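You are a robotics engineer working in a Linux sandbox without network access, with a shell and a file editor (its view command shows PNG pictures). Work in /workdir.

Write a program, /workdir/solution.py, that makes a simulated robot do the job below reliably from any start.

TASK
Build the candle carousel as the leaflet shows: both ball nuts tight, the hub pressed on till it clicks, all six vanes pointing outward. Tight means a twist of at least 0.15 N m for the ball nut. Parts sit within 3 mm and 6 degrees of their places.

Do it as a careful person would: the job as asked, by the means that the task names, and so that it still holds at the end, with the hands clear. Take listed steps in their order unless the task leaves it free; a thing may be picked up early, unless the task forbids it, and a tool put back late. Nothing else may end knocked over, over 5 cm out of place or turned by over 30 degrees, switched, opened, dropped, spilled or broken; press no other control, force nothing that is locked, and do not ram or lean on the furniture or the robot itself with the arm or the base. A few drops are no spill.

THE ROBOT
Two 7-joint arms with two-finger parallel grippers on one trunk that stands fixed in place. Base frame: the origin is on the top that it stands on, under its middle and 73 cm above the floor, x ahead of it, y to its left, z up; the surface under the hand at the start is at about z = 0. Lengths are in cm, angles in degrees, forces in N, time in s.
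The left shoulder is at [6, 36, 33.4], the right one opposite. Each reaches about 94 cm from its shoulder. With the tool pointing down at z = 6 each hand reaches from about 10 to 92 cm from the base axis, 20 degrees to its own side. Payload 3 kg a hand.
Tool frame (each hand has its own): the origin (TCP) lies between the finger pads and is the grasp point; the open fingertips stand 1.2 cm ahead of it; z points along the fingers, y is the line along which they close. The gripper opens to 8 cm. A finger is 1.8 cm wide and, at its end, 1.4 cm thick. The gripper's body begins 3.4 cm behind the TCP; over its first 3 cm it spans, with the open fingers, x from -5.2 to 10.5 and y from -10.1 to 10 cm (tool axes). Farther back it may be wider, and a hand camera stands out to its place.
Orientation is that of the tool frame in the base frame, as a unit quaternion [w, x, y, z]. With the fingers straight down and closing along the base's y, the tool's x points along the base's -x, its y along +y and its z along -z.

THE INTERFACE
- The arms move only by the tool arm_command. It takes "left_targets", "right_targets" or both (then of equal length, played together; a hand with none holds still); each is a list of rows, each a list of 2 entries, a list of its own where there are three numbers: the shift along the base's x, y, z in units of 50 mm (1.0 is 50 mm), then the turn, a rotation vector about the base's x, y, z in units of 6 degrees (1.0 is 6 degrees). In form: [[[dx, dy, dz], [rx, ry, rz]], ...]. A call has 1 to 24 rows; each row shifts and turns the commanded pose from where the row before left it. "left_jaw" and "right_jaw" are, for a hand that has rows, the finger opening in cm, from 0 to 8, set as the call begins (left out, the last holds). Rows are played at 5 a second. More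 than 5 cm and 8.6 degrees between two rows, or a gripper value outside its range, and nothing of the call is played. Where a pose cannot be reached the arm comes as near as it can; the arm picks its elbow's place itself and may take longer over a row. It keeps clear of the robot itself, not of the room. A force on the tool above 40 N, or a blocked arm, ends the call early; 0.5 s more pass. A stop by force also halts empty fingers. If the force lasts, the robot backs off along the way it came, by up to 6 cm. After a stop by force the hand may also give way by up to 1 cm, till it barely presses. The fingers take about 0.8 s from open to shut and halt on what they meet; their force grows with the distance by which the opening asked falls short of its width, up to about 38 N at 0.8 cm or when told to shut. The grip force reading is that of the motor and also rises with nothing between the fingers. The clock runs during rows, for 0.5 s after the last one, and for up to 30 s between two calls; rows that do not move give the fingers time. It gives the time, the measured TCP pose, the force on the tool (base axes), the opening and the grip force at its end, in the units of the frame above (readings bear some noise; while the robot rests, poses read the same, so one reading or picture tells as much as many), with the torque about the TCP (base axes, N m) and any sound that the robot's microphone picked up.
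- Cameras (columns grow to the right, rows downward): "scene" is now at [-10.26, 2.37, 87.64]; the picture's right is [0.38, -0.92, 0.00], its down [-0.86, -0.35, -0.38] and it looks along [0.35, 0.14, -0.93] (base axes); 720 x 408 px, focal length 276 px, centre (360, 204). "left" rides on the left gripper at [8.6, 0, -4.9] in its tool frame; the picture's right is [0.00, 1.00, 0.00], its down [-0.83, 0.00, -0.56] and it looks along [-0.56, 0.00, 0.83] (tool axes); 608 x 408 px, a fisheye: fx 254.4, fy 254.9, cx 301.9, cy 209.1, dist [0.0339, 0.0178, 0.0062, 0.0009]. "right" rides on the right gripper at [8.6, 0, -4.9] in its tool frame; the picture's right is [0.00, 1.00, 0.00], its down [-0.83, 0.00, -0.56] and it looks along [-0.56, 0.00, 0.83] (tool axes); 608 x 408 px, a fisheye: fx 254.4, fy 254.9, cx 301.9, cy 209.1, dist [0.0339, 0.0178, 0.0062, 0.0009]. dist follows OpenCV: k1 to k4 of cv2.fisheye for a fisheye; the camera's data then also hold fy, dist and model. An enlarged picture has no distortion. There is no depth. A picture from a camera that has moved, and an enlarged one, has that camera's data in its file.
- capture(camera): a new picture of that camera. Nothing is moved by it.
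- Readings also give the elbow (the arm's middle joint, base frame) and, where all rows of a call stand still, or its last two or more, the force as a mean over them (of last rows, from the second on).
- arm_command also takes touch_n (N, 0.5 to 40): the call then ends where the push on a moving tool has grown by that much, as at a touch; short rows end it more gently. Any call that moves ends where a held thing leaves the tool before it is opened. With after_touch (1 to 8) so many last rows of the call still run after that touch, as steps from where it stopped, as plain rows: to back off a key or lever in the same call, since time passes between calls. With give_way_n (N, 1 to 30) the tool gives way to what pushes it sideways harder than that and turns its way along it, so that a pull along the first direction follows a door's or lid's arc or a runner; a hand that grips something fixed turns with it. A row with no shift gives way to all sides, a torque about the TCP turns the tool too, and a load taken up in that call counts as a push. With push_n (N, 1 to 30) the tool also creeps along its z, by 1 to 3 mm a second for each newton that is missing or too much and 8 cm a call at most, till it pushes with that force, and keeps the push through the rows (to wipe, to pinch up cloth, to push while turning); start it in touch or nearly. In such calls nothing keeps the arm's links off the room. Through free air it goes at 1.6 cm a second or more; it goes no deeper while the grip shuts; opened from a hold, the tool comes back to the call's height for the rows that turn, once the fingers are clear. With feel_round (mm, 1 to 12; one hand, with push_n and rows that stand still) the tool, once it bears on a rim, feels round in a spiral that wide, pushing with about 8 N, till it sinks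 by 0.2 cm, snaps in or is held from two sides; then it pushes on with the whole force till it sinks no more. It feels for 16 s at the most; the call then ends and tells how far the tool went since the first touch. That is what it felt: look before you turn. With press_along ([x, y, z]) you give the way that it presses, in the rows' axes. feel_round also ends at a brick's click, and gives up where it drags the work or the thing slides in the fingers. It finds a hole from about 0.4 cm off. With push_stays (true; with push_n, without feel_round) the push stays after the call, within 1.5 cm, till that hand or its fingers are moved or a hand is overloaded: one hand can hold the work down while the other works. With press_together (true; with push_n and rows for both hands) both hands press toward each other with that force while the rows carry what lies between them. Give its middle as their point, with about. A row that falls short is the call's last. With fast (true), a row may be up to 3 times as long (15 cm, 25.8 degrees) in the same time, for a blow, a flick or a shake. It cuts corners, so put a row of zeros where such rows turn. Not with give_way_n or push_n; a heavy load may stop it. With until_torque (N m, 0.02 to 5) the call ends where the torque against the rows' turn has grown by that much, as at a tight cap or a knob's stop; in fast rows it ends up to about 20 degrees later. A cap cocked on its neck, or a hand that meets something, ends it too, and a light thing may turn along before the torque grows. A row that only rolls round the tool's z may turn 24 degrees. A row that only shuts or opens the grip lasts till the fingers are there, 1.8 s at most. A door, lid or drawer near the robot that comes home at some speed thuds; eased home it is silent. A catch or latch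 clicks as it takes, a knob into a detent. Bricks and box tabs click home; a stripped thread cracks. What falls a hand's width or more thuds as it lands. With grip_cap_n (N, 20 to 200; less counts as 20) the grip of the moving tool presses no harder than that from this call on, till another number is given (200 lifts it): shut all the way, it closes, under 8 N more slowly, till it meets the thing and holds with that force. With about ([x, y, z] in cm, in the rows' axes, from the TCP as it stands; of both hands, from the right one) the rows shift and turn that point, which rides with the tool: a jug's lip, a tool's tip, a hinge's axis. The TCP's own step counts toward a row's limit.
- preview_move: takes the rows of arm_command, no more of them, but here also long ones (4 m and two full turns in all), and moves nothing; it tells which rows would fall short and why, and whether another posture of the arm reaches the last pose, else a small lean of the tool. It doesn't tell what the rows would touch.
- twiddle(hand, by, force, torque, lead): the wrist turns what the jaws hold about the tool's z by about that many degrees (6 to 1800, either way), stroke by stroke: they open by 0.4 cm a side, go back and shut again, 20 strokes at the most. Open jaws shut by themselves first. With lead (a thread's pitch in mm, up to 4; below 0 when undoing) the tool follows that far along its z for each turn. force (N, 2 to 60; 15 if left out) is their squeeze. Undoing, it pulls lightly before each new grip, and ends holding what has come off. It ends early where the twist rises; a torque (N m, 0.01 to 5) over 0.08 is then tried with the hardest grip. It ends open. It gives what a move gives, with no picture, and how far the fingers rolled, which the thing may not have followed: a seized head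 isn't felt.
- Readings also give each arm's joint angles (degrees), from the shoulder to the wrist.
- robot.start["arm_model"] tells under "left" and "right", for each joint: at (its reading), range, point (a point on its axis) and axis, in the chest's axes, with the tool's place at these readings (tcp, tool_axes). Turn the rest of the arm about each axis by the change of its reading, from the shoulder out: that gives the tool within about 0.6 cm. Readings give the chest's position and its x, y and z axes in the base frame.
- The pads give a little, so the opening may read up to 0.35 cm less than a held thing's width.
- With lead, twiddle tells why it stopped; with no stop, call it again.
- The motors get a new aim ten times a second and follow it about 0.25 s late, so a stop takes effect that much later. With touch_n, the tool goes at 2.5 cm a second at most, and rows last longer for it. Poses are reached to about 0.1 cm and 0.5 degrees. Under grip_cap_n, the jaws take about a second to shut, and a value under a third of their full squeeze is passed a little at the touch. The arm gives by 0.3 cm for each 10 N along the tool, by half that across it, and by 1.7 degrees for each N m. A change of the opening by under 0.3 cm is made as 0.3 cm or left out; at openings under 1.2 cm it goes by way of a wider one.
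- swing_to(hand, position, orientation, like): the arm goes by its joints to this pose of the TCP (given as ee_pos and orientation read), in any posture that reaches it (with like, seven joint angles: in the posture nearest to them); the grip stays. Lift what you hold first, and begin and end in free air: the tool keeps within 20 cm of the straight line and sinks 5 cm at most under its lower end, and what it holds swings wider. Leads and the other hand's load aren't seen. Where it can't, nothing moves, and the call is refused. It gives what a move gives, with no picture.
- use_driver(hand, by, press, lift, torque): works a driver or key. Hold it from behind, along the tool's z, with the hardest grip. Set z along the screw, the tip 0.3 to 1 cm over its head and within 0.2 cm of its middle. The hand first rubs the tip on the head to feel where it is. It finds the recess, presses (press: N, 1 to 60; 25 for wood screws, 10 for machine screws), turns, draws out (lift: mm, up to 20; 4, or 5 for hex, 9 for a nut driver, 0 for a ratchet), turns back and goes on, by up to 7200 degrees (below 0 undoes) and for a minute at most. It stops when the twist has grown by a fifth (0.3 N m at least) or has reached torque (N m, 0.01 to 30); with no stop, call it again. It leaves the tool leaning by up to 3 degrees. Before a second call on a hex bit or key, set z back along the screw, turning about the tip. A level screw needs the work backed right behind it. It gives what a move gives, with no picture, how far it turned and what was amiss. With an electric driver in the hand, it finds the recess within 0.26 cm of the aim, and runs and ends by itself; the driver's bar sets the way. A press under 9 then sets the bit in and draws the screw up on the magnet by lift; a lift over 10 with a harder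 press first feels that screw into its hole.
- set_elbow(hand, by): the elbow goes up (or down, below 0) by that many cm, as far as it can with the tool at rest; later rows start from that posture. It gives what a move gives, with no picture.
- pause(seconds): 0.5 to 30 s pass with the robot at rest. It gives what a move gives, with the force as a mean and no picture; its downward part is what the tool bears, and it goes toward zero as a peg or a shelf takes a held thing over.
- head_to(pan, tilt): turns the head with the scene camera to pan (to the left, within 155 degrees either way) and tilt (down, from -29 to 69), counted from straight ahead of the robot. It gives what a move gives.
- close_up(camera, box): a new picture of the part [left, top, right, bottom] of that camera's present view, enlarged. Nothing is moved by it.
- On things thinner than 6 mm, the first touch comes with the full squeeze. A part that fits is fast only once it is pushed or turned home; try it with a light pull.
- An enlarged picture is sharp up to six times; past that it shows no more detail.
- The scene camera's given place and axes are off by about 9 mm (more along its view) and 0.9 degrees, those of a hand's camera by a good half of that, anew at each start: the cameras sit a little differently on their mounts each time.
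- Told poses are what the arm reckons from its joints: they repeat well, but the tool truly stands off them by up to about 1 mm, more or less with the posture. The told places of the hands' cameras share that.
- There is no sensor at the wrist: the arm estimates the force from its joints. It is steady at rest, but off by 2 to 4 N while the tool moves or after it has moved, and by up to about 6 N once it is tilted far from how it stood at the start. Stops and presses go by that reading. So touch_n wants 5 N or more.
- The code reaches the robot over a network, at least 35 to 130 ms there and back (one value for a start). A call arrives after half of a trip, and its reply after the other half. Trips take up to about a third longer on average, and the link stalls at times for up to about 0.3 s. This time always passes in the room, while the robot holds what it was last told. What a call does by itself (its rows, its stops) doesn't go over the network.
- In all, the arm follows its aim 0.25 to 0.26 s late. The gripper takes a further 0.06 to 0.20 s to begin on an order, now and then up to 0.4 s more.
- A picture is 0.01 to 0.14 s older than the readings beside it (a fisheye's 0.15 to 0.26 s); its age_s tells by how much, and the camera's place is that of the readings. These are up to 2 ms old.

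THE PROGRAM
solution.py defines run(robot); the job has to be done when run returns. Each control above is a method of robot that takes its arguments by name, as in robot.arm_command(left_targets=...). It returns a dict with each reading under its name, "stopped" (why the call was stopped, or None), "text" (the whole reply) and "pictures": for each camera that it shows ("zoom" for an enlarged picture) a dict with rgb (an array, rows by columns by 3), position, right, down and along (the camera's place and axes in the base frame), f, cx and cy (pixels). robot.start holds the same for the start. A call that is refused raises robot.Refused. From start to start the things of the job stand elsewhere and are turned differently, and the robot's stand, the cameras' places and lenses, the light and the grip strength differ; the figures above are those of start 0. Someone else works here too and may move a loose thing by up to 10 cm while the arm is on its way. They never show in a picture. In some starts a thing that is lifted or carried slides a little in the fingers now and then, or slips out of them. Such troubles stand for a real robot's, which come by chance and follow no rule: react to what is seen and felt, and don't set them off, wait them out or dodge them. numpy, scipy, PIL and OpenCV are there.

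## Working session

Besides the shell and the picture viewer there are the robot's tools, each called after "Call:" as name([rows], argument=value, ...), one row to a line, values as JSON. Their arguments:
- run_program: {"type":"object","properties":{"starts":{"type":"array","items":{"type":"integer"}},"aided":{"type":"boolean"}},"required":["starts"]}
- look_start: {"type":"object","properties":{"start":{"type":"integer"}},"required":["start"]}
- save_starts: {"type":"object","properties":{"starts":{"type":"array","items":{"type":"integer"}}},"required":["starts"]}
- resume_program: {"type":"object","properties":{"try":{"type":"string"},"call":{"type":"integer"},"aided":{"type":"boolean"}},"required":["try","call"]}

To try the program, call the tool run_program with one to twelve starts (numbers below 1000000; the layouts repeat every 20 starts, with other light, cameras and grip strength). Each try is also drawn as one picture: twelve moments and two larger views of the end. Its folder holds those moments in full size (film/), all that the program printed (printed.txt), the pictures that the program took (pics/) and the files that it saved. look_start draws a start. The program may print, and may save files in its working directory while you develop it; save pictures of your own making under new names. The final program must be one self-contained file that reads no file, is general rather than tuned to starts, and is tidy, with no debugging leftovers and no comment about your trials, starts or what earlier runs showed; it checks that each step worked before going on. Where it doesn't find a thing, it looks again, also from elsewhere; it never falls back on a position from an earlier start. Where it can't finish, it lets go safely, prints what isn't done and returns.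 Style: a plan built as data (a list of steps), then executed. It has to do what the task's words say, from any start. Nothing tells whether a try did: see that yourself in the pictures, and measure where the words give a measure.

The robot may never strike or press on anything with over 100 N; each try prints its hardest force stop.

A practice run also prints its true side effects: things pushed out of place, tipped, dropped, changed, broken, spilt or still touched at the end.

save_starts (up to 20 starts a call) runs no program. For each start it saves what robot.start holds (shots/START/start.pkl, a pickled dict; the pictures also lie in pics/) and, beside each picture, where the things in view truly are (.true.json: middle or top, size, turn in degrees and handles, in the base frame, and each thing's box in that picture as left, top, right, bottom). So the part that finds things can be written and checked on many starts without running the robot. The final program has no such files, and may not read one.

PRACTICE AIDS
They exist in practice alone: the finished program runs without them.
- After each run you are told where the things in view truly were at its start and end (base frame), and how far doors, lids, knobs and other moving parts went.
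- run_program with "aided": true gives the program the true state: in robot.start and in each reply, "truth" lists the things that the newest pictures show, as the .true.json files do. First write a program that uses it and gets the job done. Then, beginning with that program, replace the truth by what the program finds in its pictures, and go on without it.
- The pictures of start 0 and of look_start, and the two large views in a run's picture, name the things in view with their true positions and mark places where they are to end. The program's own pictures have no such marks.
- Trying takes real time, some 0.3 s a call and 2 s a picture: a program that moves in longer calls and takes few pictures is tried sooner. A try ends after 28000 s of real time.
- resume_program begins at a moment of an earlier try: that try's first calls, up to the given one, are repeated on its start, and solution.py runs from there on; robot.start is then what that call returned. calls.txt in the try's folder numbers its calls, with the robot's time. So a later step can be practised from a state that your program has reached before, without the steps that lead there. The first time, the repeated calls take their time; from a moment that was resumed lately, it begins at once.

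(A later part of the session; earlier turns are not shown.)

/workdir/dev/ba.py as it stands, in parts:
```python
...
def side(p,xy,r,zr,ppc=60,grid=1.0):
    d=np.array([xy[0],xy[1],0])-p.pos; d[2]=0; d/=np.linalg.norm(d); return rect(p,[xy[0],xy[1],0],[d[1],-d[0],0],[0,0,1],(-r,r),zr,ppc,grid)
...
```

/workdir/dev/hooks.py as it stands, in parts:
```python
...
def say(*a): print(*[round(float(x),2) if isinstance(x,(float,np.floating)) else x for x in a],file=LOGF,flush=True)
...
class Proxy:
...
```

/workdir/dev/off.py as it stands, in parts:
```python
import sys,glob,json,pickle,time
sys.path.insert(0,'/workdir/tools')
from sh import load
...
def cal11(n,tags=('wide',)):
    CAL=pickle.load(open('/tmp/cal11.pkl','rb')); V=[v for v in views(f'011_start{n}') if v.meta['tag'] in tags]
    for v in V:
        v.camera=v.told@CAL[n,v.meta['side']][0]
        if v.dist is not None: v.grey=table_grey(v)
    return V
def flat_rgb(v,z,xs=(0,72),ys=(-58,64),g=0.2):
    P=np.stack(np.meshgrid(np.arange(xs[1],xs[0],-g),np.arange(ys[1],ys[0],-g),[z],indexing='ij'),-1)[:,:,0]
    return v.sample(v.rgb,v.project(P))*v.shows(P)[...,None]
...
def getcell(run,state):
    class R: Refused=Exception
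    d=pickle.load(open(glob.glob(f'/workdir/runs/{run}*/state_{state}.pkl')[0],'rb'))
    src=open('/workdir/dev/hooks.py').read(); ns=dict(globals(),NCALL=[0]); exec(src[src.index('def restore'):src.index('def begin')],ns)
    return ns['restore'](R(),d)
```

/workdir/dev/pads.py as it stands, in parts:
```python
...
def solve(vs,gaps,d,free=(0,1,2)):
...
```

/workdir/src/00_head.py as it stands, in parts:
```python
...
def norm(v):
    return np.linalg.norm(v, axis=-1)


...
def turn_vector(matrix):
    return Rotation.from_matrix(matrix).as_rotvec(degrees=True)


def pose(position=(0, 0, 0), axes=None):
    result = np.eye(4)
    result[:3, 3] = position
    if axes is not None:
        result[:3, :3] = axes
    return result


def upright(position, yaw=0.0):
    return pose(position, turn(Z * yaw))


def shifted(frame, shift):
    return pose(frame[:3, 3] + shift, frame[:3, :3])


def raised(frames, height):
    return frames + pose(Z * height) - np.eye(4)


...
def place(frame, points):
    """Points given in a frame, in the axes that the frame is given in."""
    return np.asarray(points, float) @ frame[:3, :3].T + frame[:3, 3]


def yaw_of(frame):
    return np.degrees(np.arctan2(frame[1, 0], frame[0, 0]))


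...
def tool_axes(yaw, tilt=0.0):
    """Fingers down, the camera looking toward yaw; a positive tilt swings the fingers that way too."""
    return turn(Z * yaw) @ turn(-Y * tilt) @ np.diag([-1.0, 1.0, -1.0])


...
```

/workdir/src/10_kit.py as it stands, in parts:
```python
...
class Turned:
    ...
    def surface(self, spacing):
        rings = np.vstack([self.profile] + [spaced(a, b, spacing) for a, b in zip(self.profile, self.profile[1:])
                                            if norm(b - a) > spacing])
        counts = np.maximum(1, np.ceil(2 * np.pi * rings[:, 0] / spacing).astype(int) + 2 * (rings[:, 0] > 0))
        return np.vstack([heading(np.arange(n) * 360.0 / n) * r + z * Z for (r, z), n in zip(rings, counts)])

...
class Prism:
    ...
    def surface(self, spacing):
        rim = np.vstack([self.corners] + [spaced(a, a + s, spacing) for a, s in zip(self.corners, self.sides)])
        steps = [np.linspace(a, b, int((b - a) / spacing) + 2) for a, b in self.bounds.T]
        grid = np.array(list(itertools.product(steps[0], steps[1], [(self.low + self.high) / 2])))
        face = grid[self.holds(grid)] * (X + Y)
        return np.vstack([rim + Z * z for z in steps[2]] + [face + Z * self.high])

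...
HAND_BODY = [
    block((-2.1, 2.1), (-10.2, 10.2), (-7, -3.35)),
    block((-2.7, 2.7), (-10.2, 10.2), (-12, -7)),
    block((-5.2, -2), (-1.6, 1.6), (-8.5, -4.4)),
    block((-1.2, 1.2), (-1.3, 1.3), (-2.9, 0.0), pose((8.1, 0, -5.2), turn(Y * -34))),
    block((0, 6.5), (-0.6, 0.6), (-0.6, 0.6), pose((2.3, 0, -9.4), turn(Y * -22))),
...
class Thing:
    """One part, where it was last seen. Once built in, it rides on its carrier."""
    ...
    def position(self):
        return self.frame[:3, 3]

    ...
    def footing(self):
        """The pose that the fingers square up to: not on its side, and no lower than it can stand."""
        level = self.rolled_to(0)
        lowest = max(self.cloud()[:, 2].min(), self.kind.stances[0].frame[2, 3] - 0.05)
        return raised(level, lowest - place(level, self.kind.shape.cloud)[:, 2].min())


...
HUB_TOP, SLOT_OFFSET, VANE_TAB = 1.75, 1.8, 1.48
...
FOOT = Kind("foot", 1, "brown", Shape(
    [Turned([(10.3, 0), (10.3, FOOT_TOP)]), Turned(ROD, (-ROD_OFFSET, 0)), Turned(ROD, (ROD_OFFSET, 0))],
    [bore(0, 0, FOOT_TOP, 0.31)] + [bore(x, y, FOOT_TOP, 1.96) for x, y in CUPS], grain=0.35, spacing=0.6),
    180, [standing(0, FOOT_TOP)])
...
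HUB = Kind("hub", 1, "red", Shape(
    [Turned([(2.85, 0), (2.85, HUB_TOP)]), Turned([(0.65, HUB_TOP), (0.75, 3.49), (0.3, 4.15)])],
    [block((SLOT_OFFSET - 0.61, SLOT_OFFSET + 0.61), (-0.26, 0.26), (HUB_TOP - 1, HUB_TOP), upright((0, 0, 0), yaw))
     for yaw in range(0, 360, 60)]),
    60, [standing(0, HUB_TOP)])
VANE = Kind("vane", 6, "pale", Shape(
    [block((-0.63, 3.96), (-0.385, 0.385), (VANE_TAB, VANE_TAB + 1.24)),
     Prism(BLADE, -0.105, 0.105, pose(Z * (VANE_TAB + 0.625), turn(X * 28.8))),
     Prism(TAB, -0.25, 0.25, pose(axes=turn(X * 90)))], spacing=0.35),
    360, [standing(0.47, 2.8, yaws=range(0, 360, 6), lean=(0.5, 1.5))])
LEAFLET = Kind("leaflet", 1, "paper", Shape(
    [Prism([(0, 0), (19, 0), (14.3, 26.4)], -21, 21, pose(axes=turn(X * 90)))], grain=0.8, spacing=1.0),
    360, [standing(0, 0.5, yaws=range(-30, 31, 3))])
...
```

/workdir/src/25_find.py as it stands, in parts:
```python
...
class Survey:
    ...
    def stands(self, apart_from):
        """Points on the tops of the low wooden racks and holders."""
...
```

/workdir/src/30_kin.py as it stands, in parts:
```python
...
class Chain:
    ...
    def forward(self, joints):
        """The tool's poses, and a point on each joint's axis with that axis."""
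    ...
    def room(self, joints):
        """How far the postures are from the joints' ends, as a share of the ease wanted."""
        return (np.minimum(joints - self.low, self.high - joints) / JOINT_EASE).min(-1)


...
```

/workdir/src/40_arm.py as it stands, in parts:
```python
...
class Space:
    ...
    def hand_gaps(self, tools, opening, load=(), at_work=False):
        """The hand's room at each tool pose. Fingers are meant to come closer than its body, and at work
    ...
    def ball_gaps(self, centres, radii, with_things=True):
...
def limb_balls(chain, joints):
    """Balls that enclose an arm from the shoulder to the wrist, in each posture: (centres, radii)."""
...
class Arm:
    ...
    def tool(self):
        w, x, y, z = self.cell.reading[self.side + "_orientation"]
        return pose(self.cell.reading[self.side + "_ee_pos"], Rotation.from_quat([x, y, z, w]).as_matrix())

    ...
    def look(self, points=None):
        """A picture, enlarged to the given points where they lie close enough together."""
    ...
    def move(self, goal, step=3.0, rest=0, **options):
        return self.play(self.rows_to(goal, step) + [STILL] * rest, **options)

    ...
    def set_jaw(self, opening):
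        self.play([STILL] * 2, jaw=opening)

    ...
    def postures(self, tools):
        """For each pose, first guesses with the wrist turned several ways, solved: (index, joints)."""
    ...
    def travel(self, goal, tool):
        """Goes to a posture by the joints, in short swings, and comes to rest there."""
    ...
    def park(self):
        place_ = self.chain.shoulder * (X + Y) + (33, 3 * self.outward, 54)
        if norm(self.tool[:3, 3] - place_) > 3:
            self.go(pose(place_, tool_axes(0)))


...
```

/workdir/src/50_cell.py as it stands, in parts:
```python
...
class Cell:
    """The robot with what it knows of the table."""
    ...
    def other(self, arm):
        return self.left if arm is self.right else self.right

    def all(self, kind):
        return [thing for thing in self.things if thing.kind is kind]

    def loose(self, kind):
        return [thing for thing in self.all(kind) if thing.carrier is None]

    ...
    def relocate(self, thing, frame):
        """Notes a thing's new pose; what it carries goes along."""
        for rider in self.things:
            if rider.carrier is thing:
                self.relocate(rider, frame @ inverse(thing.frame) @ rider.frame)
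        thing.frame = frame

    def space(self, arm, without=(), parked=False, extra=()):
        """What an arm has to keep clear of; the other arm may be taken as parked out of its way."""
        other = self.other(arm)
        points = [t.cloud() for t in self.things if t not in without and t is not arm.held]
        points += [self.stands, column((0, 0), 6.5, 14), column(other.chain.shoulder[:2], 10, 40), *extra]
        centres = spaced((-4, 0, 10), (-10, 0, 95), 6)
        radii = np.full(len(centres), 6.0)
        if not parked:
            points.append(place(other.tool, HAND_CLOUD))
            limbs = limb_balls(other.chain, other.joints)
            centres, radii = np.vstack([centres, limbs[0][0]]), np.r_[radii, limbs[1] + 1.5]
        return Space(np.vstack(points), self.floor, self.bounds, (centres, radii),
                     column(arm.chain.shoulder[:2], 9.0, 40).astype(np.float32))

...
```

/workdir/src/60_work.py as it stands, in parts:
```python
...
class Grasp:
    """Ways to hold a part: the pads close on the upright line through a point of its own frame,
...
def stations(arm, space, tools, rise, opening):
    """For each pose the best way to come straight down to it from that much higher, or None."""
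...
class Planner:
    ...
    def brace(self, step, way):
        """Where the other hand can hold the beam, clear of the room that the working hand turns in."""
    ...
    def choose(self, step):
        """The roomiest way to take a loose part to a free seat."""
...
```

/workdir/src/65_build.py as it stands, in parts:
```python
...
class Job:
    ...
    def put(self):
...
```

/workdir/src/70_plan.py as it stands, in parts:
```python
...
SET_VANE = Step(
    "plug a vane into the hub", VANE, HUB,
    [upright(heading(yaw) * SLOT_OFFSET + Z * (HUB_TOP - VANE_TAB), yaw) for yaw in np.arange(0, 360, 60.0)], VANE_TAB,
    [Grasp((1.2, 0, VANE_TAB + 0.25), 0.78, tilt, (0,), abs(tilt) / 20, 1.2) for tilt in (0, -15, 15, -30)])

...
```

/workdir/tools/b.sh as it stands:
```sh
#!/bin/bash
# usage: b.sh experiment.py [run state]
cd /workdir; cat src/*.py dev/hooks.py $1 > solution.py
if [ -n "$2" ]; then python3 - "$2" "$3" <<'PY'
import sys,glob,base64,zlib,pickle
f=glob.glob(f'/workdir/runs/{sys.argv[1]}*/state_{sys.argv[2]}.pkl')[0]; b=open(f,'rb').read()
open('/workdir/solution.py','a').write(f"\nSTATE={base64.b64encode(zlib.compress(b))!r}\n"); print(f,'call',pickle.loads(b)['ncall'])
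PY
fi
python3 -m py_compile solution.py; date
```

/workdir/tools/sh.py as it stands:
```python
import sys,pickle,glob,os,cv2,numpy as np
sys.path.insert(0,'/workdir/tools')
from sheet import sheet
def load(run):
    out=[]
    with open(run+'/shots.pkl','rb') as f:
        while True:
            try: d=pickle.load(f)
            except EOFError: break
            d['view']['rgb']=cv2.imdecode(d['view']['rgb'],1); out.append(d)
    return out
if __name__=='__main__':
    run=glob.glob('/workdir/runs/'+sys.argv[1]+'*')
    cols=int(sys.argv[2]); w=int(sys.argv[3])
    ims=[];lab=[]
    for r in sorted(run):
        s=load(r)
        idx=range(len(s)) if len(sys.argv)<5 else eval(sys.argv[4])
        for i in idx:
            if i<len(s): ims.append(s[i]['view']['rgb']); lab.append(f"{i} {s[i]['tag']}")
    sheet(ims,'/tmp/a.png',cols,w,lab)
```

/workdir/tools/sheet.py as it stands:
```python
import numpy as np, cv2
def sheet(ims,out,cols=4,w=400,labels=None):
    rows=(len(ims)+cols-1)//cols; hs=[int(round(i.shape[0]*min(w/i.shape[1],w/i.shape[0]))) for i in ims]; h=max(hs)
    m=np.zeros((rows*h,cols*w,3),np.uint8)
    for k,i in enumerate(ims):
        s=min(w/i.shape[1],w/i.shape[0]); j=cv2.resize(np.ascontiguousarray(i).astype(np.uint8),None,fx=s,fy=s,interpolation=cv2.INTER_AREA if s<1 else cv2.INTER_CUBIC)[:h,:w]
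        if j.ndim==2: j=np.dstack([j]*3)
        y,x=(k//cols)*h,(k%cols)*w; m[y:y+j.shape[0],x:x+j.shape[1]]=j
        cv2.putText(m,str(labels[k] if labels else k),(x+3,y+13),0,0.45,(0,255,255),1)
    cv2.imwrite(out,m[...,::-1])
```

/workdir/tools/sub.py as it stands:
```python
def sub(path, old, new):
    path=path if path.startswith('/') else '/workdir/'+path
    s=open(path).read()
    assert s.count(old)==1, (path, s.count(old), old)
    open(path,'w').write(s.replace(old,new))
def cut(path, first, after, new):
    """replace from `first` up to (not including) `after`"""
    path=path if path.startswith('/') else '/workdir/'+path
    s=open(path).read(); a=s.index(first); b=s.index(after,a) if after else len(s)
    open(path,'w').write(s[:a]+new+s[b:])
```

```bash
cd /workdir; python3 - <<'E'
import sys; sys.path.insert(0,'/workdir/tools')
from sub import *
sub('src/70_plan.py','[Grasp((1.2, 0, VANE_TAB + 0.25), 0.78, tilt, (0,), abs(tilt) / 20, 1.2) for tilt in (0, -15, 15, -30)]','''[Grasp((1.2, 0, VANE_TAB + 0.25), 0.78, tilt, (yaw,), abs(tilt) / 20 + yaw / 90, 1.2)
     for yaw in (0, 180) for tilt in (0, -15, 15, -30, 30)]''')
E
cat > dev/dry.py <<'E'
exec(open('/workdir/dev/off.py').read())
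def setarm(c,a,j):
    T=a.chain.forward(j)[0][0]; x,y,z,w=Rotation.from_matrix(T[:3,:3]).as_quat()
    c.reading.update({a.side+'_ee_pos':T[:3,3].tolist(),a.side+'_orientation':[w,x,y,z],a.side+'_joint angles':list(j)})
def parked(a):
    T=pose(a.chain.shoulder*(X+Y)+(33,3*a.outward,54),tool_axes(0)); j=a.postures(T[None])[1]; return j[abs(j[:,4]).argmin()]
def dry(c,steps,verbose=True):
    p=Planner(c); out=[]
    for step in steps:
        t=time.process_time()
        try: w=p.choose(step)
        except Failed as e: out.append('FAIL '+step.kind.name); continue
        o=c.other(w.arm); setarm(c,o,parked(o)); setarm(c,w.arm,w.put.joints)
        b=''
        if step.braces:
            setarm(c,w.arm,w.arm.chain.solve(w.put.tool[None],w.put.joints)[0][0])
            try: b='/b%.1f'%p.brace(step,w).cost
            except Failed: b='/NOBRACE'
            setarm(c,w.arm,w.put.joints)
        car=c.all(step.carrier)[0]; w.thing.frame=car.frame@w.seat; w.thing.carrier=car
        out.append('%s:%s%d%s/%.1f%s%s'%(step.kind.name[:3],w.arm.side[0],w.grasp.tilt,'R' if w.grasp.yaws==(180,) and step.kind is VANE else '',w.cost,b,'(%ds)'%(time.process_time()-t) if time.process_time()-t>6 else ''))
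    return ' '.join(out)
E
cat > /tmp/p2.py <<'E'
exec(open('/workdir/dev/dry.py').read())
for dy,foot,yaw in ((0,(31.6,5.5),0),(0,(28,7.2),25),(0,(36.8,5.1),40),(10,(33.6,14.2),10),(10,(29.6,14.1),30),(10,(34.4,18),50)):
    c=getcell('041',13)
    for t in c.loose(VANE): t.frame=shifted(t.frame,Y*dy)
    c.stands=c.stands[c.stands[:,1]>20]+Y*dy
    f=c.all(FOOT)[0]; c.relocate(f,upright((*foot,0),yaw_of(f.frame)))
    h=c.all(HUB)[0]; h.frame=h.frame@upright((0,0,0),yaw)
    print(dy,foot,dry(c,[SET_VANE]*6),flush=True)
E
python3 /tmp/p2.py
```

```text
0 (31.6, 5.5) van:r0/0.7 van:r0/0.8 van:l0/2.5 van:l0/3.2 van:l0/4.2 van:l0R/5.7(15s)
0 (28, 7.2) van:r0/1.0 van:r0/1.1 van:l0/2.5 van:l0/3.2 van:l0/4.4 van:l0R/5.7(15s)
0 (36.8, 5.1) van:r0/0.7 van:r0/0.8 van:l0/2.5 van:l0/3.2 van:l0/4.2 van:l0R/5.7
10 (33.6, 14.2) van:l15/2.3 van:l-30/2.4 van:l0/3.0 van:l-30/5.1 van:l-15/5.3 FAIL vane
10 (29.6, 14.1) van:l15/2.2 van:l-30/2.4 van:l0/4.2 van:l-15/5.2 FAIL vane FAIL vane
10 (34.4, 18) van:l15/2.2 van:l-30/2.4 van:l0/4.3 van:l-30/5.0 van:l-15/5.9 FAIL vane
```

```bash
cd /workdir; cat > /tmp/p1.py <<'E'
exec(open('/workdir/dev/dry.py').read())
c=getcell('041',13)
for t in c.loose(VANE): t.frame=shifted(t.frame,Y*10)
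c.stands=c.stands[c.stands[:,1]>20]+Y*10
f=c.all(FOOT)[0]; c.relocate(f,upright((33.6,14.2,0),yaw_of(f.frame)))
p=Planner(c)
for xy in ((24.5,40),(29.7,40),(24.5,54)):
 t=min(c.loose(VANE),key=lambda t:norm(t.position[:2]-xy)); print(t.position)
 for arm in c.arms:
  for yaw in (0,180):
    o=[]
    for tilt in (-50,-40,-30,-20,-10,0,10,20,30,40,50):
        g=Grasp((1.2,0,VANE_TAB+.25),.78,tilt,(yaw,),0,1.2); T=t.footing()@g.tool(yaw); sp=c.space(arm,[t],parked=True)
        i,j=arm.postures(T[None]); s=stations(arm,sp,[T],3.5,2.0)[0]
        lim=max(sp.ball_gaps(*limb_balls(arm.chain,j))) if len(j) else 0; room=max(arm.chain.room(j)) if len(j) else 0
        o.append('%d:%.1f/%d/%.0f/%.1f%s'%(tilt,sp.hand_gaps(T[None],2.0,at_work=True)[0],len(j),lim,room,'=%.1f'%s.cost if s else ''))
    print(' ',arm.side,yaw,' '.join(o))
E
python3 /tmp/p1.py
```

```text
[24.49 39.78  0.42]
  left 0 -50:-0.0/4/3/0.3 -40:-0.1/0/0/0.0 -30:-0.1/0/0/0.0 -20:-0.1/0/0/0.0 -10:-0.1/2/11/0.5 0:-0.0/3/17/0.7 10:0.2/2/4/0.9 20:0.3/1/-2/0.9 30:-0.1/1/-5/0.9 40:-1.2/4/2/0.3 50:-0.5/3/-1/0.6
  left 180 -50:-0.4/4/-1/0.6 -40:0.3/5/2/0.3 -30:0.5/1/-5/0.9 -20:0.3/2/-2/0.9 -10:0.2/3/4/1.0 0:-0.0/2/6/0.9 10:-0.1/2/10/1.0 20:-0.1/1/1/0.9 30:-0.1/1/-3/0.9 40:-0.1/1/-5/0.8 50:-0.4/3/3/0.3
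  right 0 -50:-1.3/3/-3/1.0 -40:-1.6/3/-3/1.0 -30:-1.4/3/-2/1.0 -20:-1.7/2/-2/0.9 -10:-1.7/3/-4/1.0 0:-1.4/3/-5/1.1 10:-1.1/0/0/0.0 20:-1.0/0/0/0.0 30:-0.7/0/0/0.0 40:-1.2/0/0/0.0 50:-0.5/0/0/0.0
  right 180 -50:-0.4/0/0/0.0 -40:-0.7/0/0/0.0 -30:-0.7/0/0/0.0 -20:-1.0/0/0/0.0 -10:-1.1/0/0/0.0 0:-1.4/3/-5/2.3 10:-1.7/3/-4/2.7 20:-1.7/3/-3/2.9 30:-1.4/3/-2/2.9 40:-1.6/3/-1/2.1 50:-1.3/3/-1/1.0
[29.7  39.78  0.43]
  left 0 -50:-0.0/4/-1/1.0 -40:0.7/4/1/0.6 -30:2.2/4/3/0.5 -20:2.3/4/6/0.4 -10:2.4/2/11/0.5=1.4 0:2.4/3/7/0.8=2.5 10:2.5/5/14/0.9=1.5 20:1.6/4/10/0.9 30:-0.1/4/6/0.7 40:-1.2/4/2/0.8 50:-0.5/3/-1/1.2
  left 180 -50:-0.4/4/-1/1.2 -40:0.3/5/2/0.8 -30:1.5/5/6/0.7 -20:2.4/5/10/0.9 -10:2.5/4/10/1.0=1.5 0:2.4/3/6/1.0=1.3 10:2.4/3/11/1.0=1.3 20:2.3/3/6/0.9 30:2.2/3/3/0.9 40:0.7/3/1/0.7 50:-0.4/4/-1/0.9
  right 0 -50:-0.0/3/-1/1.0 -40:0.7/3/-1/1.0 -30:2.2/3/-3/0.9 -20:2.3/2/-2/0.9 -10:2.4/2/-0/0.9 0:2.4/2/-2/0.9 10:2.5/0/0/0.0 20:1.6/0/0/0.0 30:-0.1/0/0/0.0 40:-1.2/0/0/0.0 50:-0.5/0/0/0.0
  right 180 -50:-0.4/0/0/0.0 -40:0.3/0/0/0.0 -30:1.5/0/0/0.0 -20:2.4/0/0/0.0 -10:2.5/0/0/0.0 0:2.4/3/-2/2.0 10:2.4/3/-1/2.5 20:2.3/3/-2/2.7 30:2.2/3/-3/2.8 40:0.7/3/-1/2.5 50:-0.4/3/-1/1.4
[24.5  53.76  0.4 ]
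  left 0 -50:1.0/4/11/0.5 -40:1.7/2/9/0.2 -30:2.3/2/5/0.4 -20:1.8/3/6/0.8=2.1 -10:0.1/3/1/1.0 0:-1.3/4/4/1.0 10:-2.4/4/0/0.9 20:-3.1/5/-4/0.5 30:-3.5/3/-8/1.0 40:-4.9/3/-12/1.6 50:-6.5/3/-15/2.2
  left 180 -50:-7.6/3/-15/2.2 -40:-6.7/3/-12/1.6 -30:-5.3/3/-8/1.0 -20:-3.5/5/-4/0.5 -10:-1.3/4/0/0.9 0:1.2/4/4/1.0 10:2.5/2/1/1.0 20:2.4/2/8/0.8=1.4 30:0.7/2/5/0.5=3.6 40:-0.6/2/9/0.7 50:-0.7/2/11/0.4
  right 0 -50:0.3/0/0/0.0 -40:0.7/0/0/0.0 -30:1.5/0/0/0.0 -20:1.8/0/0/0.0 -10:0.1/0/0/0.0 0:-1.3/0/0/0.0 10:-2.4/0/0/0.0 20:-3.1/0/0/0.0 30:-3.5/0/0/0.0 40:-4.9/0/0/0.0 50:-6.5/0/0/0.0
  right 180 -50:-7.6/0/0/0.0 -40:-6.7/0/0/0.0 -30:-5.3/0/0/0.0 -20:-3.5/0/0/0.0 -10:-1.3/0/0/0.0 0:1.2/0/0/0.0 10:2.5/0/0/0.0 20:2.4/0/0/0.0 30:0.7/0/0/0.0 40:-0.6/0/0/0.0 50:-0.7/0/0/0.0
```

View /workdir/start0/pics/000_scene.png

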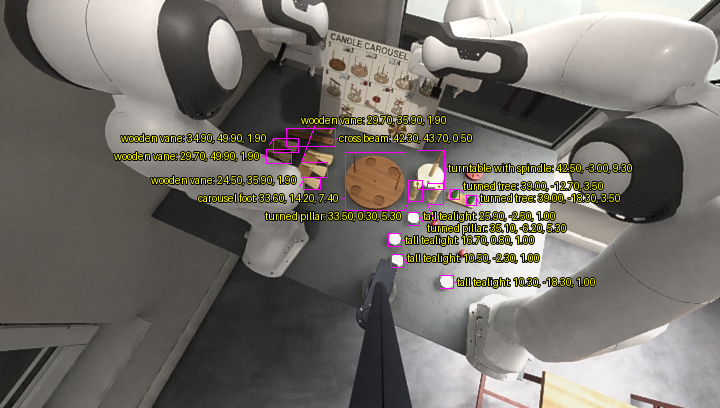

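```bash
cd /workdir; sed -i 's/column(arm.chain.shoulder\[:2\], 9.0, 40)/column(arm.chain.shoulder[:2], 7.2, 40)/' src/50_cell.py; cat > /tmp/e.py <<'E'
def run(robot):
    robot=Proxy(robot); cell=Cell(robot); cell.floor=3.5
    cell.things=[Thing(LEAFLET,upright((52,12,0))),Thing(FOOT,upright((33.6,14.2,0),-93))]
    for a in cell.arms: a.move(shifted(a.tool,Z*12))
    cell.right.park(); a=cell.left; a.set_jaw(2)
    for yaw,tilt in ((0,0),(0,-10),(0,10),(180,0)):
        g=Grasp((1.2,0,VANE_TAB+.25),.78,tilt,(yaw,),0,1.2); T=upright((24.5,39.97,0.45),-90)@g.tool(yaw)
        js=a.postures(T[None])[1]; j=js[a.chain.room(js).argmax()]
        hi=a.chain.solve(raised(T,3.5)[None],j)[0][0]
        try: a.travel(hi,raised(T,3.5))
        except Failed as e: say('RES',yaw,tilt,e); continue
        r=robot.r.preview_move(left_targets=[[[0,0,-0.7],[0,0,0]]]+[[[-0.1,0,0],[0,0,0]]]*12)
        say('RES',yaw,tilt,a.joints,a.tool[:3,3],r['text'][:500])
        v=a.look()
E
tools/b.sh /tmp/e.py
```

```text
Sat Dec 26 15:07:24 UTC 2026
```

Call:
run_program(starts=[0])

```text
start 0: the program ran to its end; ended at 30 s after 34 calls; force stops 0; side effects: none; picture: runs/042_start0/film.png
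truly, at the start (base frame, cm): carousel foot middle [33.6, 14.2, 7.4], turned -93.0 degrees; tall tealight middle [16.7, 0.8, 1.0], turned -102.0 degrees; tall tealight middle [25.9, -2.5, 1.0], turned -90.0 degrees; tall tealight middle [10.5, -2.3, 1.0], turned -79.0 degrees; tall tealight middle [10.3, -18.3, 1.0], turned -78.0 degrees; turntable with spindle middle [42.5, -3.0, 9.3], turned -90.0 degrees; turned tree middle [39.0, -12.7, 3.5], turned -90.0 degrees; turned pillar middle [33.5, 0.3, 5.3], turned -96.0 degrees; turned tree middle [39.0, -18.3, 3.5], turned -90.0 degrees; turned pillar middle [35.1, -6.2, 5.3], turned -86.0 degrees; cross beam middle [42.3, 43.7, 0.5], turned -83.0 degrees; wooden vane middle [24.5, 49.9, 1.9], turned -90.0 degrees; wooden vane middle [29.7, 49.9, 1.9], turned -90.0 degrees; wooden vane middle [34.9, 49.9, 1.9], turned -90.0 degrees; wooden vane middle [24.5, 35.9, 1.9], turned -90.0 degrees; wooden vane middle [29.7, 35.9, 1.9], turned -90.0 degrees
truly, at the end (base frame, cm): carousel foot middle [33.6, 14.2, 7.4], turned -93.0 degrees; tall tealight middle [16.7, 0.8, 1.0], turned -102.0 degrees; tall tealight middle [25.9, -2.5, 1.0], turned -90.0 degrees; tall tealight middle [10.5, -2.3, 1.0], turned -79.0 degrees; tall tealight middle [10.3, -18.3, 1.0], turned -78.0 degrees; turntable with spindle middle [42.5, -3.0, 9.3], turned -90.0 degrees; turned tree middle [39.0, -12.7, 3.5], turned -90.0 degrees; turned pillar middle [33.5, 0.3, 5.3], turned -96.0 degrees; turned tree middle [39.0, -18.3, 3.5], turned -90.0 degrees; turned pillar middle [35.1, -6.2, 5.3], turned -86.0 degrees; cross beam middle [42.3, 43.7, 0.5], turned -83.0 degrees; wooden vane middle [24.5, 49.9, 1.9], turned -90.0 degrees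; wooden vane middle [29.7, 49.9, 1.9], turned -90.0 degrees; wooden vane middle [34.9, 49.9, 1.9], turned -90.0 degrees; wooden vane middle [24.5, 35.9, 1.9], turned -90.0 degrees; wooden vane middle [29.7, 35.9, 1.9], turned -90.0 degrees
```

```bash
cd /workdir; grep -A3 -e RES -e REFUSED runs/042*/log.txt | grep -v '^  #' | cut -c1-600
```

```text
  REFUSED swing_to it found no way there; nothing moved [  39.    9.  -65.  168. -134.  -12.   19.] [14.1, -6.6, -31.6, 153.3, -68.2, 25.9, -2.6]
  REFUSED swing_to it found no way there; nothing moved [  39.    9.  -65.  168. -134.  -12.   19.] [11.2, 1.0, -32.6, 160.6, -102.1, 7.8, 9.0]
  REFUSED swing_to it found no way there; nothing moved [  39.    9.  -65.  168. -134.  -12.   19.] [23.1, 4.8, -46.6, 164.2, -118.6, -1.7, 14.3]
  REFUSED swing_to it found no way there; nothing moved [  31.    7.  -56.  166. -126.   -7.   17.] [23.1, 4.8, -46.6, 164.2, -118.6, -1.7, 14.3]
RES 0 0 the left arm refuses to swing there
  REFUSED swing_to it found no way there; nothing moved [ 51.  -8. -74. 170. -96.  10. -13.] [25.2, -38.2, -56.1, 167.8, -73.5, 33.6, -42.5]
  REFUSED swing_to it found no way there; nothing moved [ 38. -23. -65. 169. -85.  22. -28.] [25.2, -38.2, -56.1, 167.8, -73.5, 33.6, -42.5]
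  REFUSED swing_to it found no way there; nothing moved [ 32. -31. -61. 168. -79.  28. -35.] [25.2, -38.2, -56.1, 167.8, -73.5, 33.6, -42.5]
  REFUSED swing_to it found no way there; nothing moved [ 32. -31. -61. 168. -79.  28. -35.] [28.5, -34.3, -58.4, 168.0, -76.3, 30.5, -39.1]
RES 0 -10 the left arm refuses to swing there
  REFUSED swing_to it found no way there; nothing moved [ -39.   10.    6.  163. -149.  -15.   28.] [-5.4, -12.1, -25.7, 165.3, -113.3, 7.6, -5.3]
  REFUSED swing_to it found no way there; nothing moved [ -39.   10.    6.  163. -149.  -15.   28.] [-19.4, -1.2, -12.2, 164.2, -130.8, -3.2, 10.7]
  REFUSED swing_to it found no way there; nothing moved [ -39.   10.    6.  163. -149.  -15.   28.] [-20.7, 3.7, -13.6, 165.5, -131.5, -8.7, 8.2]
  REFUSED swing_to it found no way there; nothing moved [ -39.   10.    6.  163. -149.  -15.   28.] [-19.0, 6.5, -16.0, 165.6, -133.7, -12.0, 9.8]
RES 0 10 the left arm refuses to swing there
  REFUSED swing_to it found no way there; nothing moved [  23.    8.  -44.  164. -150.  -11. -139.] [-5.7, 7.3, -19.9, 163.9, -148.1, -11.3, -56.9]
  REFUSED swing_to it found no way there; nothing moved [  23.    8.  -44.  164. -150.  -11. -139.] [6.4, 7.5, -28.5, 163.8, -151.8, -11.3, -94.8]
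  REFUSED swing_to it found no way there; nothing moved [  15.    8.  -36.  164. -151.  -11. -117.] [6.4, 7.5, -28.5, 163.8, -151.8, -11.3, -94.8]
  REFUSED swing_to it found no way there; nothing moved [  11.    8.  -32.  164. -151.  -11. -106.] [6.4, 7.5, -28.5, 163.8, -151.8, -11.3, -94.8]
RES 180 0 the left arm refuses to swing there
```

```bash
cd /workdir; cat > /tmp/e.py <<'E'
def run(robot):
    robot=Proxy(robot); cell=Cell(robot); cell.floor=3.5
    cell.things=[Thing(LEAFLET,upright((52,12,0))),Thing(FOOT,upright((33.6,14.2,0),-93))]
    for a in cell.arms: a.move(shifted(a.tool,Z*12))
    cell.right.park(); a=cell.left; a.set_jaw(2)
    for h in cell.arms:
      for yaw in (0,180):
        for tilt in (-45,-30,-15,0,15,30,45):
            g=Grasp((1.2,0,VANE_TAB+.25),.78,tilt,(yaw,),0,1.2); T=upright((24.5,39.97,0.45),-90)@g.tool(yaw)
            for dz in (0,4):
                G=raised(T,dz); now=h.tool
                r=robot.r.preview_move(**{h.side+'_targets':[[((G[:3,3]-now[:3,3])/5).tolist(),(turn_vector(G[:3,:3]@now[:3,:3].T)/6).tolist()]]})
                say('RES',h.side,yaw,tilt,dz,r['text'][:600].replace('\n',' '))
E
tools/b.sh /tmp/e.py
```

```text
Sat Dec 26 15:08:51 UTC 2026
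```

Call:
run_program(starts=[0])

```text
start 0: the program ran to its end; ended at 13 s after 62 calls; force stops 0; side effects: none; picture: runs/043_start0/film.png
truly, at the start (base frame, cm): carousel foot middle [33.6, 14.2, 7.4], turned -93.0 degrees; tall tealight middle [16.7, 0.8, 1.0], turned -102.0 degrees; tall tealight middle [25.9, -2.5, 1.0], turned -90.0 degrees; tall tealight middle [10.5, -2.3, 1.0], turned -79.0 degrees; tall tealight middle [10.3, -18.3, 1.0], turned -78.0 degrees; turntable with spindle middle [42.5, -3.0, 9.3], turned -90.0 degrees; turned tree middle [39.0, -12.7, 3.5], turned -90.0 degrees; turned pillar middle [33.5, 0.3, 5.3], turned -96.0 degrees; turned tree middle [39.0, -18.3, 3.5], turned -90.0 degrees; turned pillar middle [35.1, -6.2, 5.3], turned -86.0 degrees; cross beam middle [42.3, 43.7, 0.5], turned -83.0 degrees; wooden vane middle [24.5, 49.9, 1.9], turned -90.0 degrees; wooden vane middle [29.7, 49.9, 1.9], turned -90.0 degrees; wooden vane middle [34.9, 49.9, 1.9], turned -90.0 degrees; wooden vane middle [24.5, 35.9, 1.9], turned -90.0 degrees; wooden vane middle [29.7, 35.9, 1.9], turned -90.0 degrees
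truly, at the end (base frame, cm): carousel foot middle [33.6, 14.2, 7.4], turned -93.0 degrees; tall tealight middle [16.7, 0.8, 1.0], turned -102.0 degrees; tall tealight middle [25.9, -2.5, 1.0], turned -90.0 degrees; tall tealight middle [10.5, -2.3, 1.0], turned -79.0 degrees; tall tealight middle [10.3, -18.3, 1.0], turned -78.0 degrees; turntable with spindle middle [42.5, -3.0, 9.3], turned -90.0 degrees; turned tree middle [39.0, -12.7, 3.5], turned -90.0 degrees; turned pillar middle [33.5, 0.3, 5.3], turned -96.0 degrees; turned tree middle [39.0, -18.3, 3.5], turned -90.0 degrees; turned pillar middle [35.1, -6.2, 5.3], turned -86.0 degrees; cross beam middle [42.3, 43.7, 0.5], turned -83.0 degrees; wooden vane middle [24.5, 49.9, 1.9], turned -90.0 degrees; wooden vane middle [29.7, 49.9, 1.9], turned -90.0 degrees; wooden vane middle [34.9, 49.9, 1.9], turned -90.0 degrees; wooden vane middle [24.5, 35.9, 1.9], turned -90.0 degrees; wooden vane middle [29.7, 35.9, 1.9], turned -90.0 degrees
```

```bash
cd /workdir; grep RES runs/043*/log.txt | head -2;  grep RES runs/043*/log.txt | sed 's/Preview[^:]*://; s/nothing moved//; s/  */ /g' | awk '{print substr($0,5,16), "...", substr($0,length($0)-150)}' | head -60
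```

```text
RES left 0 -45 0 left hand would fall short: row 1 (row 1: the arm would meet the robot's body; short by 7.8 cm and 17.0 degrees; no clear posture reaches the last pose from here; it does with the tool turned by [0.0, 21.0, 21.0] degrees about the base axes)
RES left 0 -45 4 left hand would fall short: row 1 (row 1: the arm would meet the robot's body; short by 8.0 cm and 19.0 degrees; no clear posture reaches the last pose from here; it does with the tool turned by [0.0, 21.0, 21.0] degrees about the base axes)
left 0 -45 0 lef ... 8 cm and 17.0 degrees; no clear posture reaches the last pose from here; it does with the tool turned by [0.0, 21.0, 21.0] degrees about the base axes)
left 0 -45 4 lef ... 0 cm and 19.0 degrees; no clear posture reaches the last pose from here; it does with the tool turned by [0.0, 21.0, 21.0] degrees about the base axes)
left 0 -30 0 lef ... 2 cm and 27.0 degrees; no clear posture reaches the last pose from here; it does with the tool turned by [0.0, 26.0, 15.0] degrees about the base axes)
left 0 -30 4 lef ... 8 cm and 26.0 degrees; no clear posture reaches the last pose from here; it does with the tool turned by [0.0, 26.0, 15.0] degrees about the base axes)
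left 0 -15 0 lef ... .1 cm and 30.0 degrees; no clear posture reaches the last pose from here; it does with the tool turned by [0.0, 29.0, 8.0] degrees about the base axes)
left 0 -15 4 lef ... .2 cm and 28.0 degrees; no clear posture reaches the last pose from here; it does with the tool turned by [0.0, 29.0, 8.0] degrees about the base axes)
left 0 0 0 left  ... .1 cm and 28.0 degrees; no clear posture reaches the last pose from here; it does with the tool turned by [0.0, 15.0, 0.0] degrees about the base axes)
left 0 0 4 left  ... .2 cm and 30.0 degrees; no clear posture reaches the last pose from here; it does with the tool turned by [0.0, 15.0, 0.0] degrees about the base axes)
left 0 15 0 left ... 8 cm and 25.0 degrees; no clear posture reaches the last pose from here; it does with the tool turned by [0.0, 14.0, -4.0] degrees about the base axes)
left 0 15 4 left ... 4 cm and 24.0 degrees; no clear posture reaches the last pose from here; it does with the tool turned by [0.0, 14.0, -4.0] degrees about the base axes)
left 0 30 0 left ... 5 cm and 18.0 degrees; no clear posture reaches the last pose from here; it does with the tool turned by [0.0, 13.0, -8.0] degrees about the base axes)
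left 0 30 4 left ... 1 cm and 19.0 degrees; no clear posture reaches the last pose from here; it does with the tool turned by [0.0, 13.0, -8.0] degrees about the base axes)
left 0 45 0 ever ... RES left 0 45 0 every row is in reach
left 0 45 4 ever ... RES left 0 45 4 every row is in reach
left 180 -45 0 e ... RES left 180 -45 0 every row is in reach
left 180 -45 4 e ... RES left 180 -45 4 every row is in reach
left 180 -30 0 l ... .7 cm and 2.0 degrees; no clear posture reaches the last pose from here; it does with the tool turned by [-15.0, 0.0, 0.0] degrees about the base axes)
left 180 -30 4 l ... .7 cm and 9.0 degrees; no clear posture reaches the last pose from here; it does with the tool turned by [-15.0, 0.0, 0.0] degrees about the base axes)
left 180 -15 0 l ... cm and 18.0 degrees; no clear posture reaches the last pose from here; it does with the tool turned by [-11.0, 10.0, -3.0] degrees about the base axes)
left 180 -15 4 l ... cm and 18.0 degrees; no clear posture reaches the last pose from here; it does with the tool turned by [-11.0, 10.0, -3.0] degrees about the base axes)
left 180 0 0 lef ... .1 cm and 27.0 degrees; no clear posture reaches the last pose from here; it does with the tool turned by [0.0, 15.0, 0.0] degrees about the base axes)
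left 180 0 4 lef ... .3 cm and 27.0 degrees; no clear posture reaches the last pose from here; it does with the tool turned by [0.0, 15.0, 0.0] degrees about the base axes)
left 180 15 0 le ...  cm and 35.0 degrees; no clear posture reaches the last pose from here; it does with the tool turned by [-21.0, 20.0, 5.0] degrees about the base axes)
left 180 15 4 le ...  cm and 35.0 degrees; no clear posture reaches the last pose from here; it does with the tool turned by [-21.0, 20.0, 5.0] degrees about the base axes)
left 180 30 0 le ... cm and 40.0 degrees; no clear posture reaches the last pose from here; it does with the tool turned by [-21.0, 18.0, 11.0] degrees about the base axes)
left 180 30 4 le ... cm and 38.0 degrees; no clear posture reaches the last pose from here; it does with the tool turned by [-21.0, 18.0, 11.0] degrees about the base axes)
left 180 45 0 le ... cm and 46.0 degrees; no clear posture reaches the last pose from here; it does with the tool turned by [-21.0, 15.0, 15.0] degrees about the base axes)
left 180 45 4 le ... 7 cm and 44.0 degrees; no clear posture reaches the last pose from here; it does with the tool turned by [0.0, 21.0, 21.0] degrees about the base axes)
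right 0 -45 0 ri ... .4 cm and 5.0 degrees; no clear posture reaches the last pose from here; it does with the tool turned by [0.0, 21.0, 21.0] degrees about the base axes)
right 0 -45 4 ri ... .3 cm and 5.0 degrees; no clear posture reaches the last pose from here; it does with the tool turned by [0.0, 21.0, 21.0] degrees about the base axes)
right 0 -30 0 ri ... 2 cm and 10.0 degrees; no clear posture reaches the last pose from here; it does with the tool turned by [0.0, 26.0, 15.0] degrees about the base axes)
right 0 -30 4 ri ... 3 cm and 13.0 degrees; no clear posture reaches the last pose from here; it does with the tool turned by [0.0, 26.0, 15.0] degrees about the base axes)
right 0 -15 0 ri ... 3 cm and 16.0 degrees; no clear posture reaches the last pose from here; it does with the tool turned by [21.0, 20.0, 6.0] degrees about the base axes)
right 0 -15 4 ri ... 1 cm and 19.0 degrees; no clear posture reaches the last pose from here; it does with the tool turned by [21.0, 20.0, 6.0] degrees about the base axes)
right 0 0 0 righ ... 9 cm and 21.0 degrees; no clear posture reaches the last pose from here; it does with the tool turned by [21.0, 21.0, 0.0] degrees about the base axes)
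right 0 0 4 righ ... 2 cm and 22.0 degrees; no clear posture reaches the last pose from here; it does with the tool turned by [21.0, 21.0, 0.0] degrees about the base axes)
right 0 15 0 rig ...  would fall short: row 1 (row 1: the arm would meet the other arm; short by 27.5 cm and 27.0 degrees; no clear posture reaches the last pose from here)
right 0 15 4 rig ...  would fall short: row 1 (row 1: the arm would meet the other arm; short by 25.6 cm and 26.0 degrees; no clear posture reaches the last pose from here)
right 0 30 0 rig ...  would fall short: row 1 (row 1: the arm would meet the other arm; short by 30.9 cm and 31.0 degrees; no clear posture reaches the last pose from here)
right 0 30 4 rig ...  would fall short: row 1 (row 1: the arm would meet the other arm; short by 27.8 cm and 29.0 degrees; no clear posture reaches the last pose from here)
right 0 45 0 rig ...  would fall short: row 1 (row 1: the arm would meet the other arm; short by 34.4 cm and 36.0 degrees; no clear posture reaches the last pose from here)
right 0 45 4 rig ...  would fall short: row 1 (row 1: the arm would meet the other arm; short by 31.3 cm and 33.0 degrees; no clear posture reaches the last pose from here)
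right 180 -45 0  ...  would fall short: row 1 (row 1: the arm would meet the other arm; short by 15.3 cm and 16.0 degrees; no clear posture reaches the last pose from here)
right 180 -45 4  ...  would fall short: row 1 (row 1: the arm would meet the other arm; short by 15.0 cm and 16.0 degrees; no clear posture reaches the last pose from here)
right 180 -30 0  ...  would fall short: row 1 (row 1: the arm would meet the other arm; short by 13.1 cm and 13.0 degrees; no clear posture reaches the last pose from here)
right 180 -30 4  ...  would fall short: row 1 (row 1: the arm would meet the other arm; short by 14.5 cm and 15.0 degrees; no clear posture reaches the last pose from here)
right 180 -15 0  ...  would fall short: row 1 (row 1: the arm would meet the other arm; short by 13.6 cm and 14.0 degrees; no clear posture reaches the last pose from here)
right 180 -15 4  ...  would fall short: row 1 (row 1: the arm would meet the other arm; short by 12.1 cm and 12.0 degrees; no clear posture reaches the last pose from here)
right 180 0 0 ri ... .4 cm and 9.0 degrees; no clear posture reaches the last pose from here; it does with the tool turned by [21.0, 21.0, 0.0] degrees about the base axes)
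right 180 0 4 ri ... 7 cm and 10.0 degrees; no clear posture reaches the last pose from here; it does with the tool turned by [21.0, 21.0, 0.0] degrees about the base axes)
right 180 15 0 r ... .5 cm and 8.0 degrees; no clear posture reaches the last pose from here; it does with the tool turned by [21.0, 21.0, 5.0] degrees about the base axes)
right 180 15 4 r ... .1 cm and 7.0 degrees; no clear posture reaches the last pose from here; it does with the tool turned by [21.0, 21.0, 5.0] degrees about the base axes)
right 180 30 0 r ... .9 cm and 8.0 degrees; no clear posture reaches the last pose from here; it does with the tool turned by [0.0, 26.0, 15.0] degrees about the base axes)
right 180 30 4 r ... .9 cm and 7.0 degrees; no clear posture reaches the last pose from here; it does with the tool turned by [0.0, 26.0, 15.0] degrees about the base axes)
right 180 45 0 r ...  cm and 7.0 degrees; no clear posture reaches the last pose from here; it does with the tool turned by [-21.0, 15.0, 15.0] degrees about the base axes)
right 180 45 4 r ...  cm and 7.0 degrees; no clear posture reaches the last pose from here; it does with the tool turned by [-21.0, 15.0, 15.0] degrees about the base axes)
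```

```bash
cd /workdir; sed -i 's/column(arm.chain.shoulder\[:2\], 7.2, 40)/column(arm.chain.shoulder[:2], 9.0, 40)/' src/50_cell.py; cat > /tmp/p1.py <<'E'
exec(open('/workdir/dev/dry.py').read())
c=getcell('041',13); a=c.left
for ok,j in ((1,[23.1,4.8,-46.6,164.2,-118.6,-1.7,14.3]),(0,[31,7,-56,166,-126,-7,17]),(1,[28.5,-34.3,-58.4,168.0,-76.3,30.5,-39.1]),(0,[32,-31,-61,168,-79,28,-35]),(1,[-20.7,3.7,-13.6,165.5,-131.5,-8.7,8.2]),(1,[-19.0,6.5,-16.0,165.6,-133.7,-12.0,9.8]),(0,[-39,10,6,163,-149,-15,28]),(1,[6.4,7.5,-28.5,163.8,-151.8,-11.3,-94.8]),(0,[11,8,-32,164,-151,-11,-106])):
    T=a.chain.forward(j)[0][0]; o=[]
    for s in HAND_BODY:
        P=place(T@s.frame,s.surface(0.5)); r=norm(P[:,:2]-(6,36)); o.append('%.1f@%.0f'%(r.min(),P[r.argmin(),2]))
    print(ok,T[:3,3],T[:3,2],*o)
E
python3 /tmp/p1.py; cat > /tmp/p3.py <<'E'
exec(open('/workdir/dev/dry.py').read())
ims=[]
for n in (0,1,4):
    V=[v for v in cal11(n) if v.meta['side']=='left' and v.dist is not None]
    for v in V[:2]:
        im=flat_rgb(v,0,(-5,80),(30,90),0.2).astype(np.uint8).copy(); im[:,int((90-62)/0.2)][::4]=(255,0,0); ims.append(im)
sheet(ims,'/tmp/a.png',len(ims),300)
E
python3 /tmp/p3.py
```

```text
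1 [32.92 40.34  7.4 ] [ 0.17  0.11 -0.98] 15.9@12 15.0@17 24.2@15 25.7@16 24.9@17 20.0@23 17.3@20
0 [28.79 39.4   6.89] [ 0.09  0.04 -0.99] 12.2@13 11.7@18 20.6@15 22.7@13 21.7@17 17.2@23 13.9@21
1 [40.16 46.52 18.74] [ 0.3   0.19 -0.94] 23.7@22 22.1@26 31.4@26 33.1@27 32.0@28 26.0@33 23.3@30
0 [40.06 45.29 17.2 ] [ 0.29  0.18 -0.94] 23.4@20 21.8@25 31.1@24 32.6@26 31.6@27 25.8@32 23.2@28
1 [28.54 41.09  7.88] [ 0.13 -0.03 -0.99] 11.9@14 11.2@19 19.9@16 23.9@13 22.1@17 16.3@24 12.5@22
1 [26.48 39.88  7.31] [ 0.07 -0.1  -0.99] 10.1@14 9.8@19 18.3@16 22.0@12 20.5@16 15.3@24 11.4@22
0 [24.29 38.82  7.11] [-0.   -0.18 -0.98] 8.2@11 8.3@15 16.8@12 20.0@12 18.8@15 14.2@18 10.2@18
1 [24.72 38.83  6.86] [ 0.01 -0.03 -1.  ] 10.3@14 9.7@19 15.0@11 23.0@13 19.7@16 13.1@17 16.4@17
0 [24.6  38.61  6.68] [-0.   -0.02 -1.  ] 9.0@14 8.6@19 15.7@11 21.8@13 19.3@16 13.4@17 16.4@17Traceback (most recent call last):
  File "/tmp/p3.py", line 4, in <module>
    V=[v for v in cal11(n) if v.meta['side']=='left' and v.dist is not None]
                  ~~~~~^^^
  File "<string>", line 22, in cal11
  File "<string>", line 9, in views
IndexError: list index out of range
```

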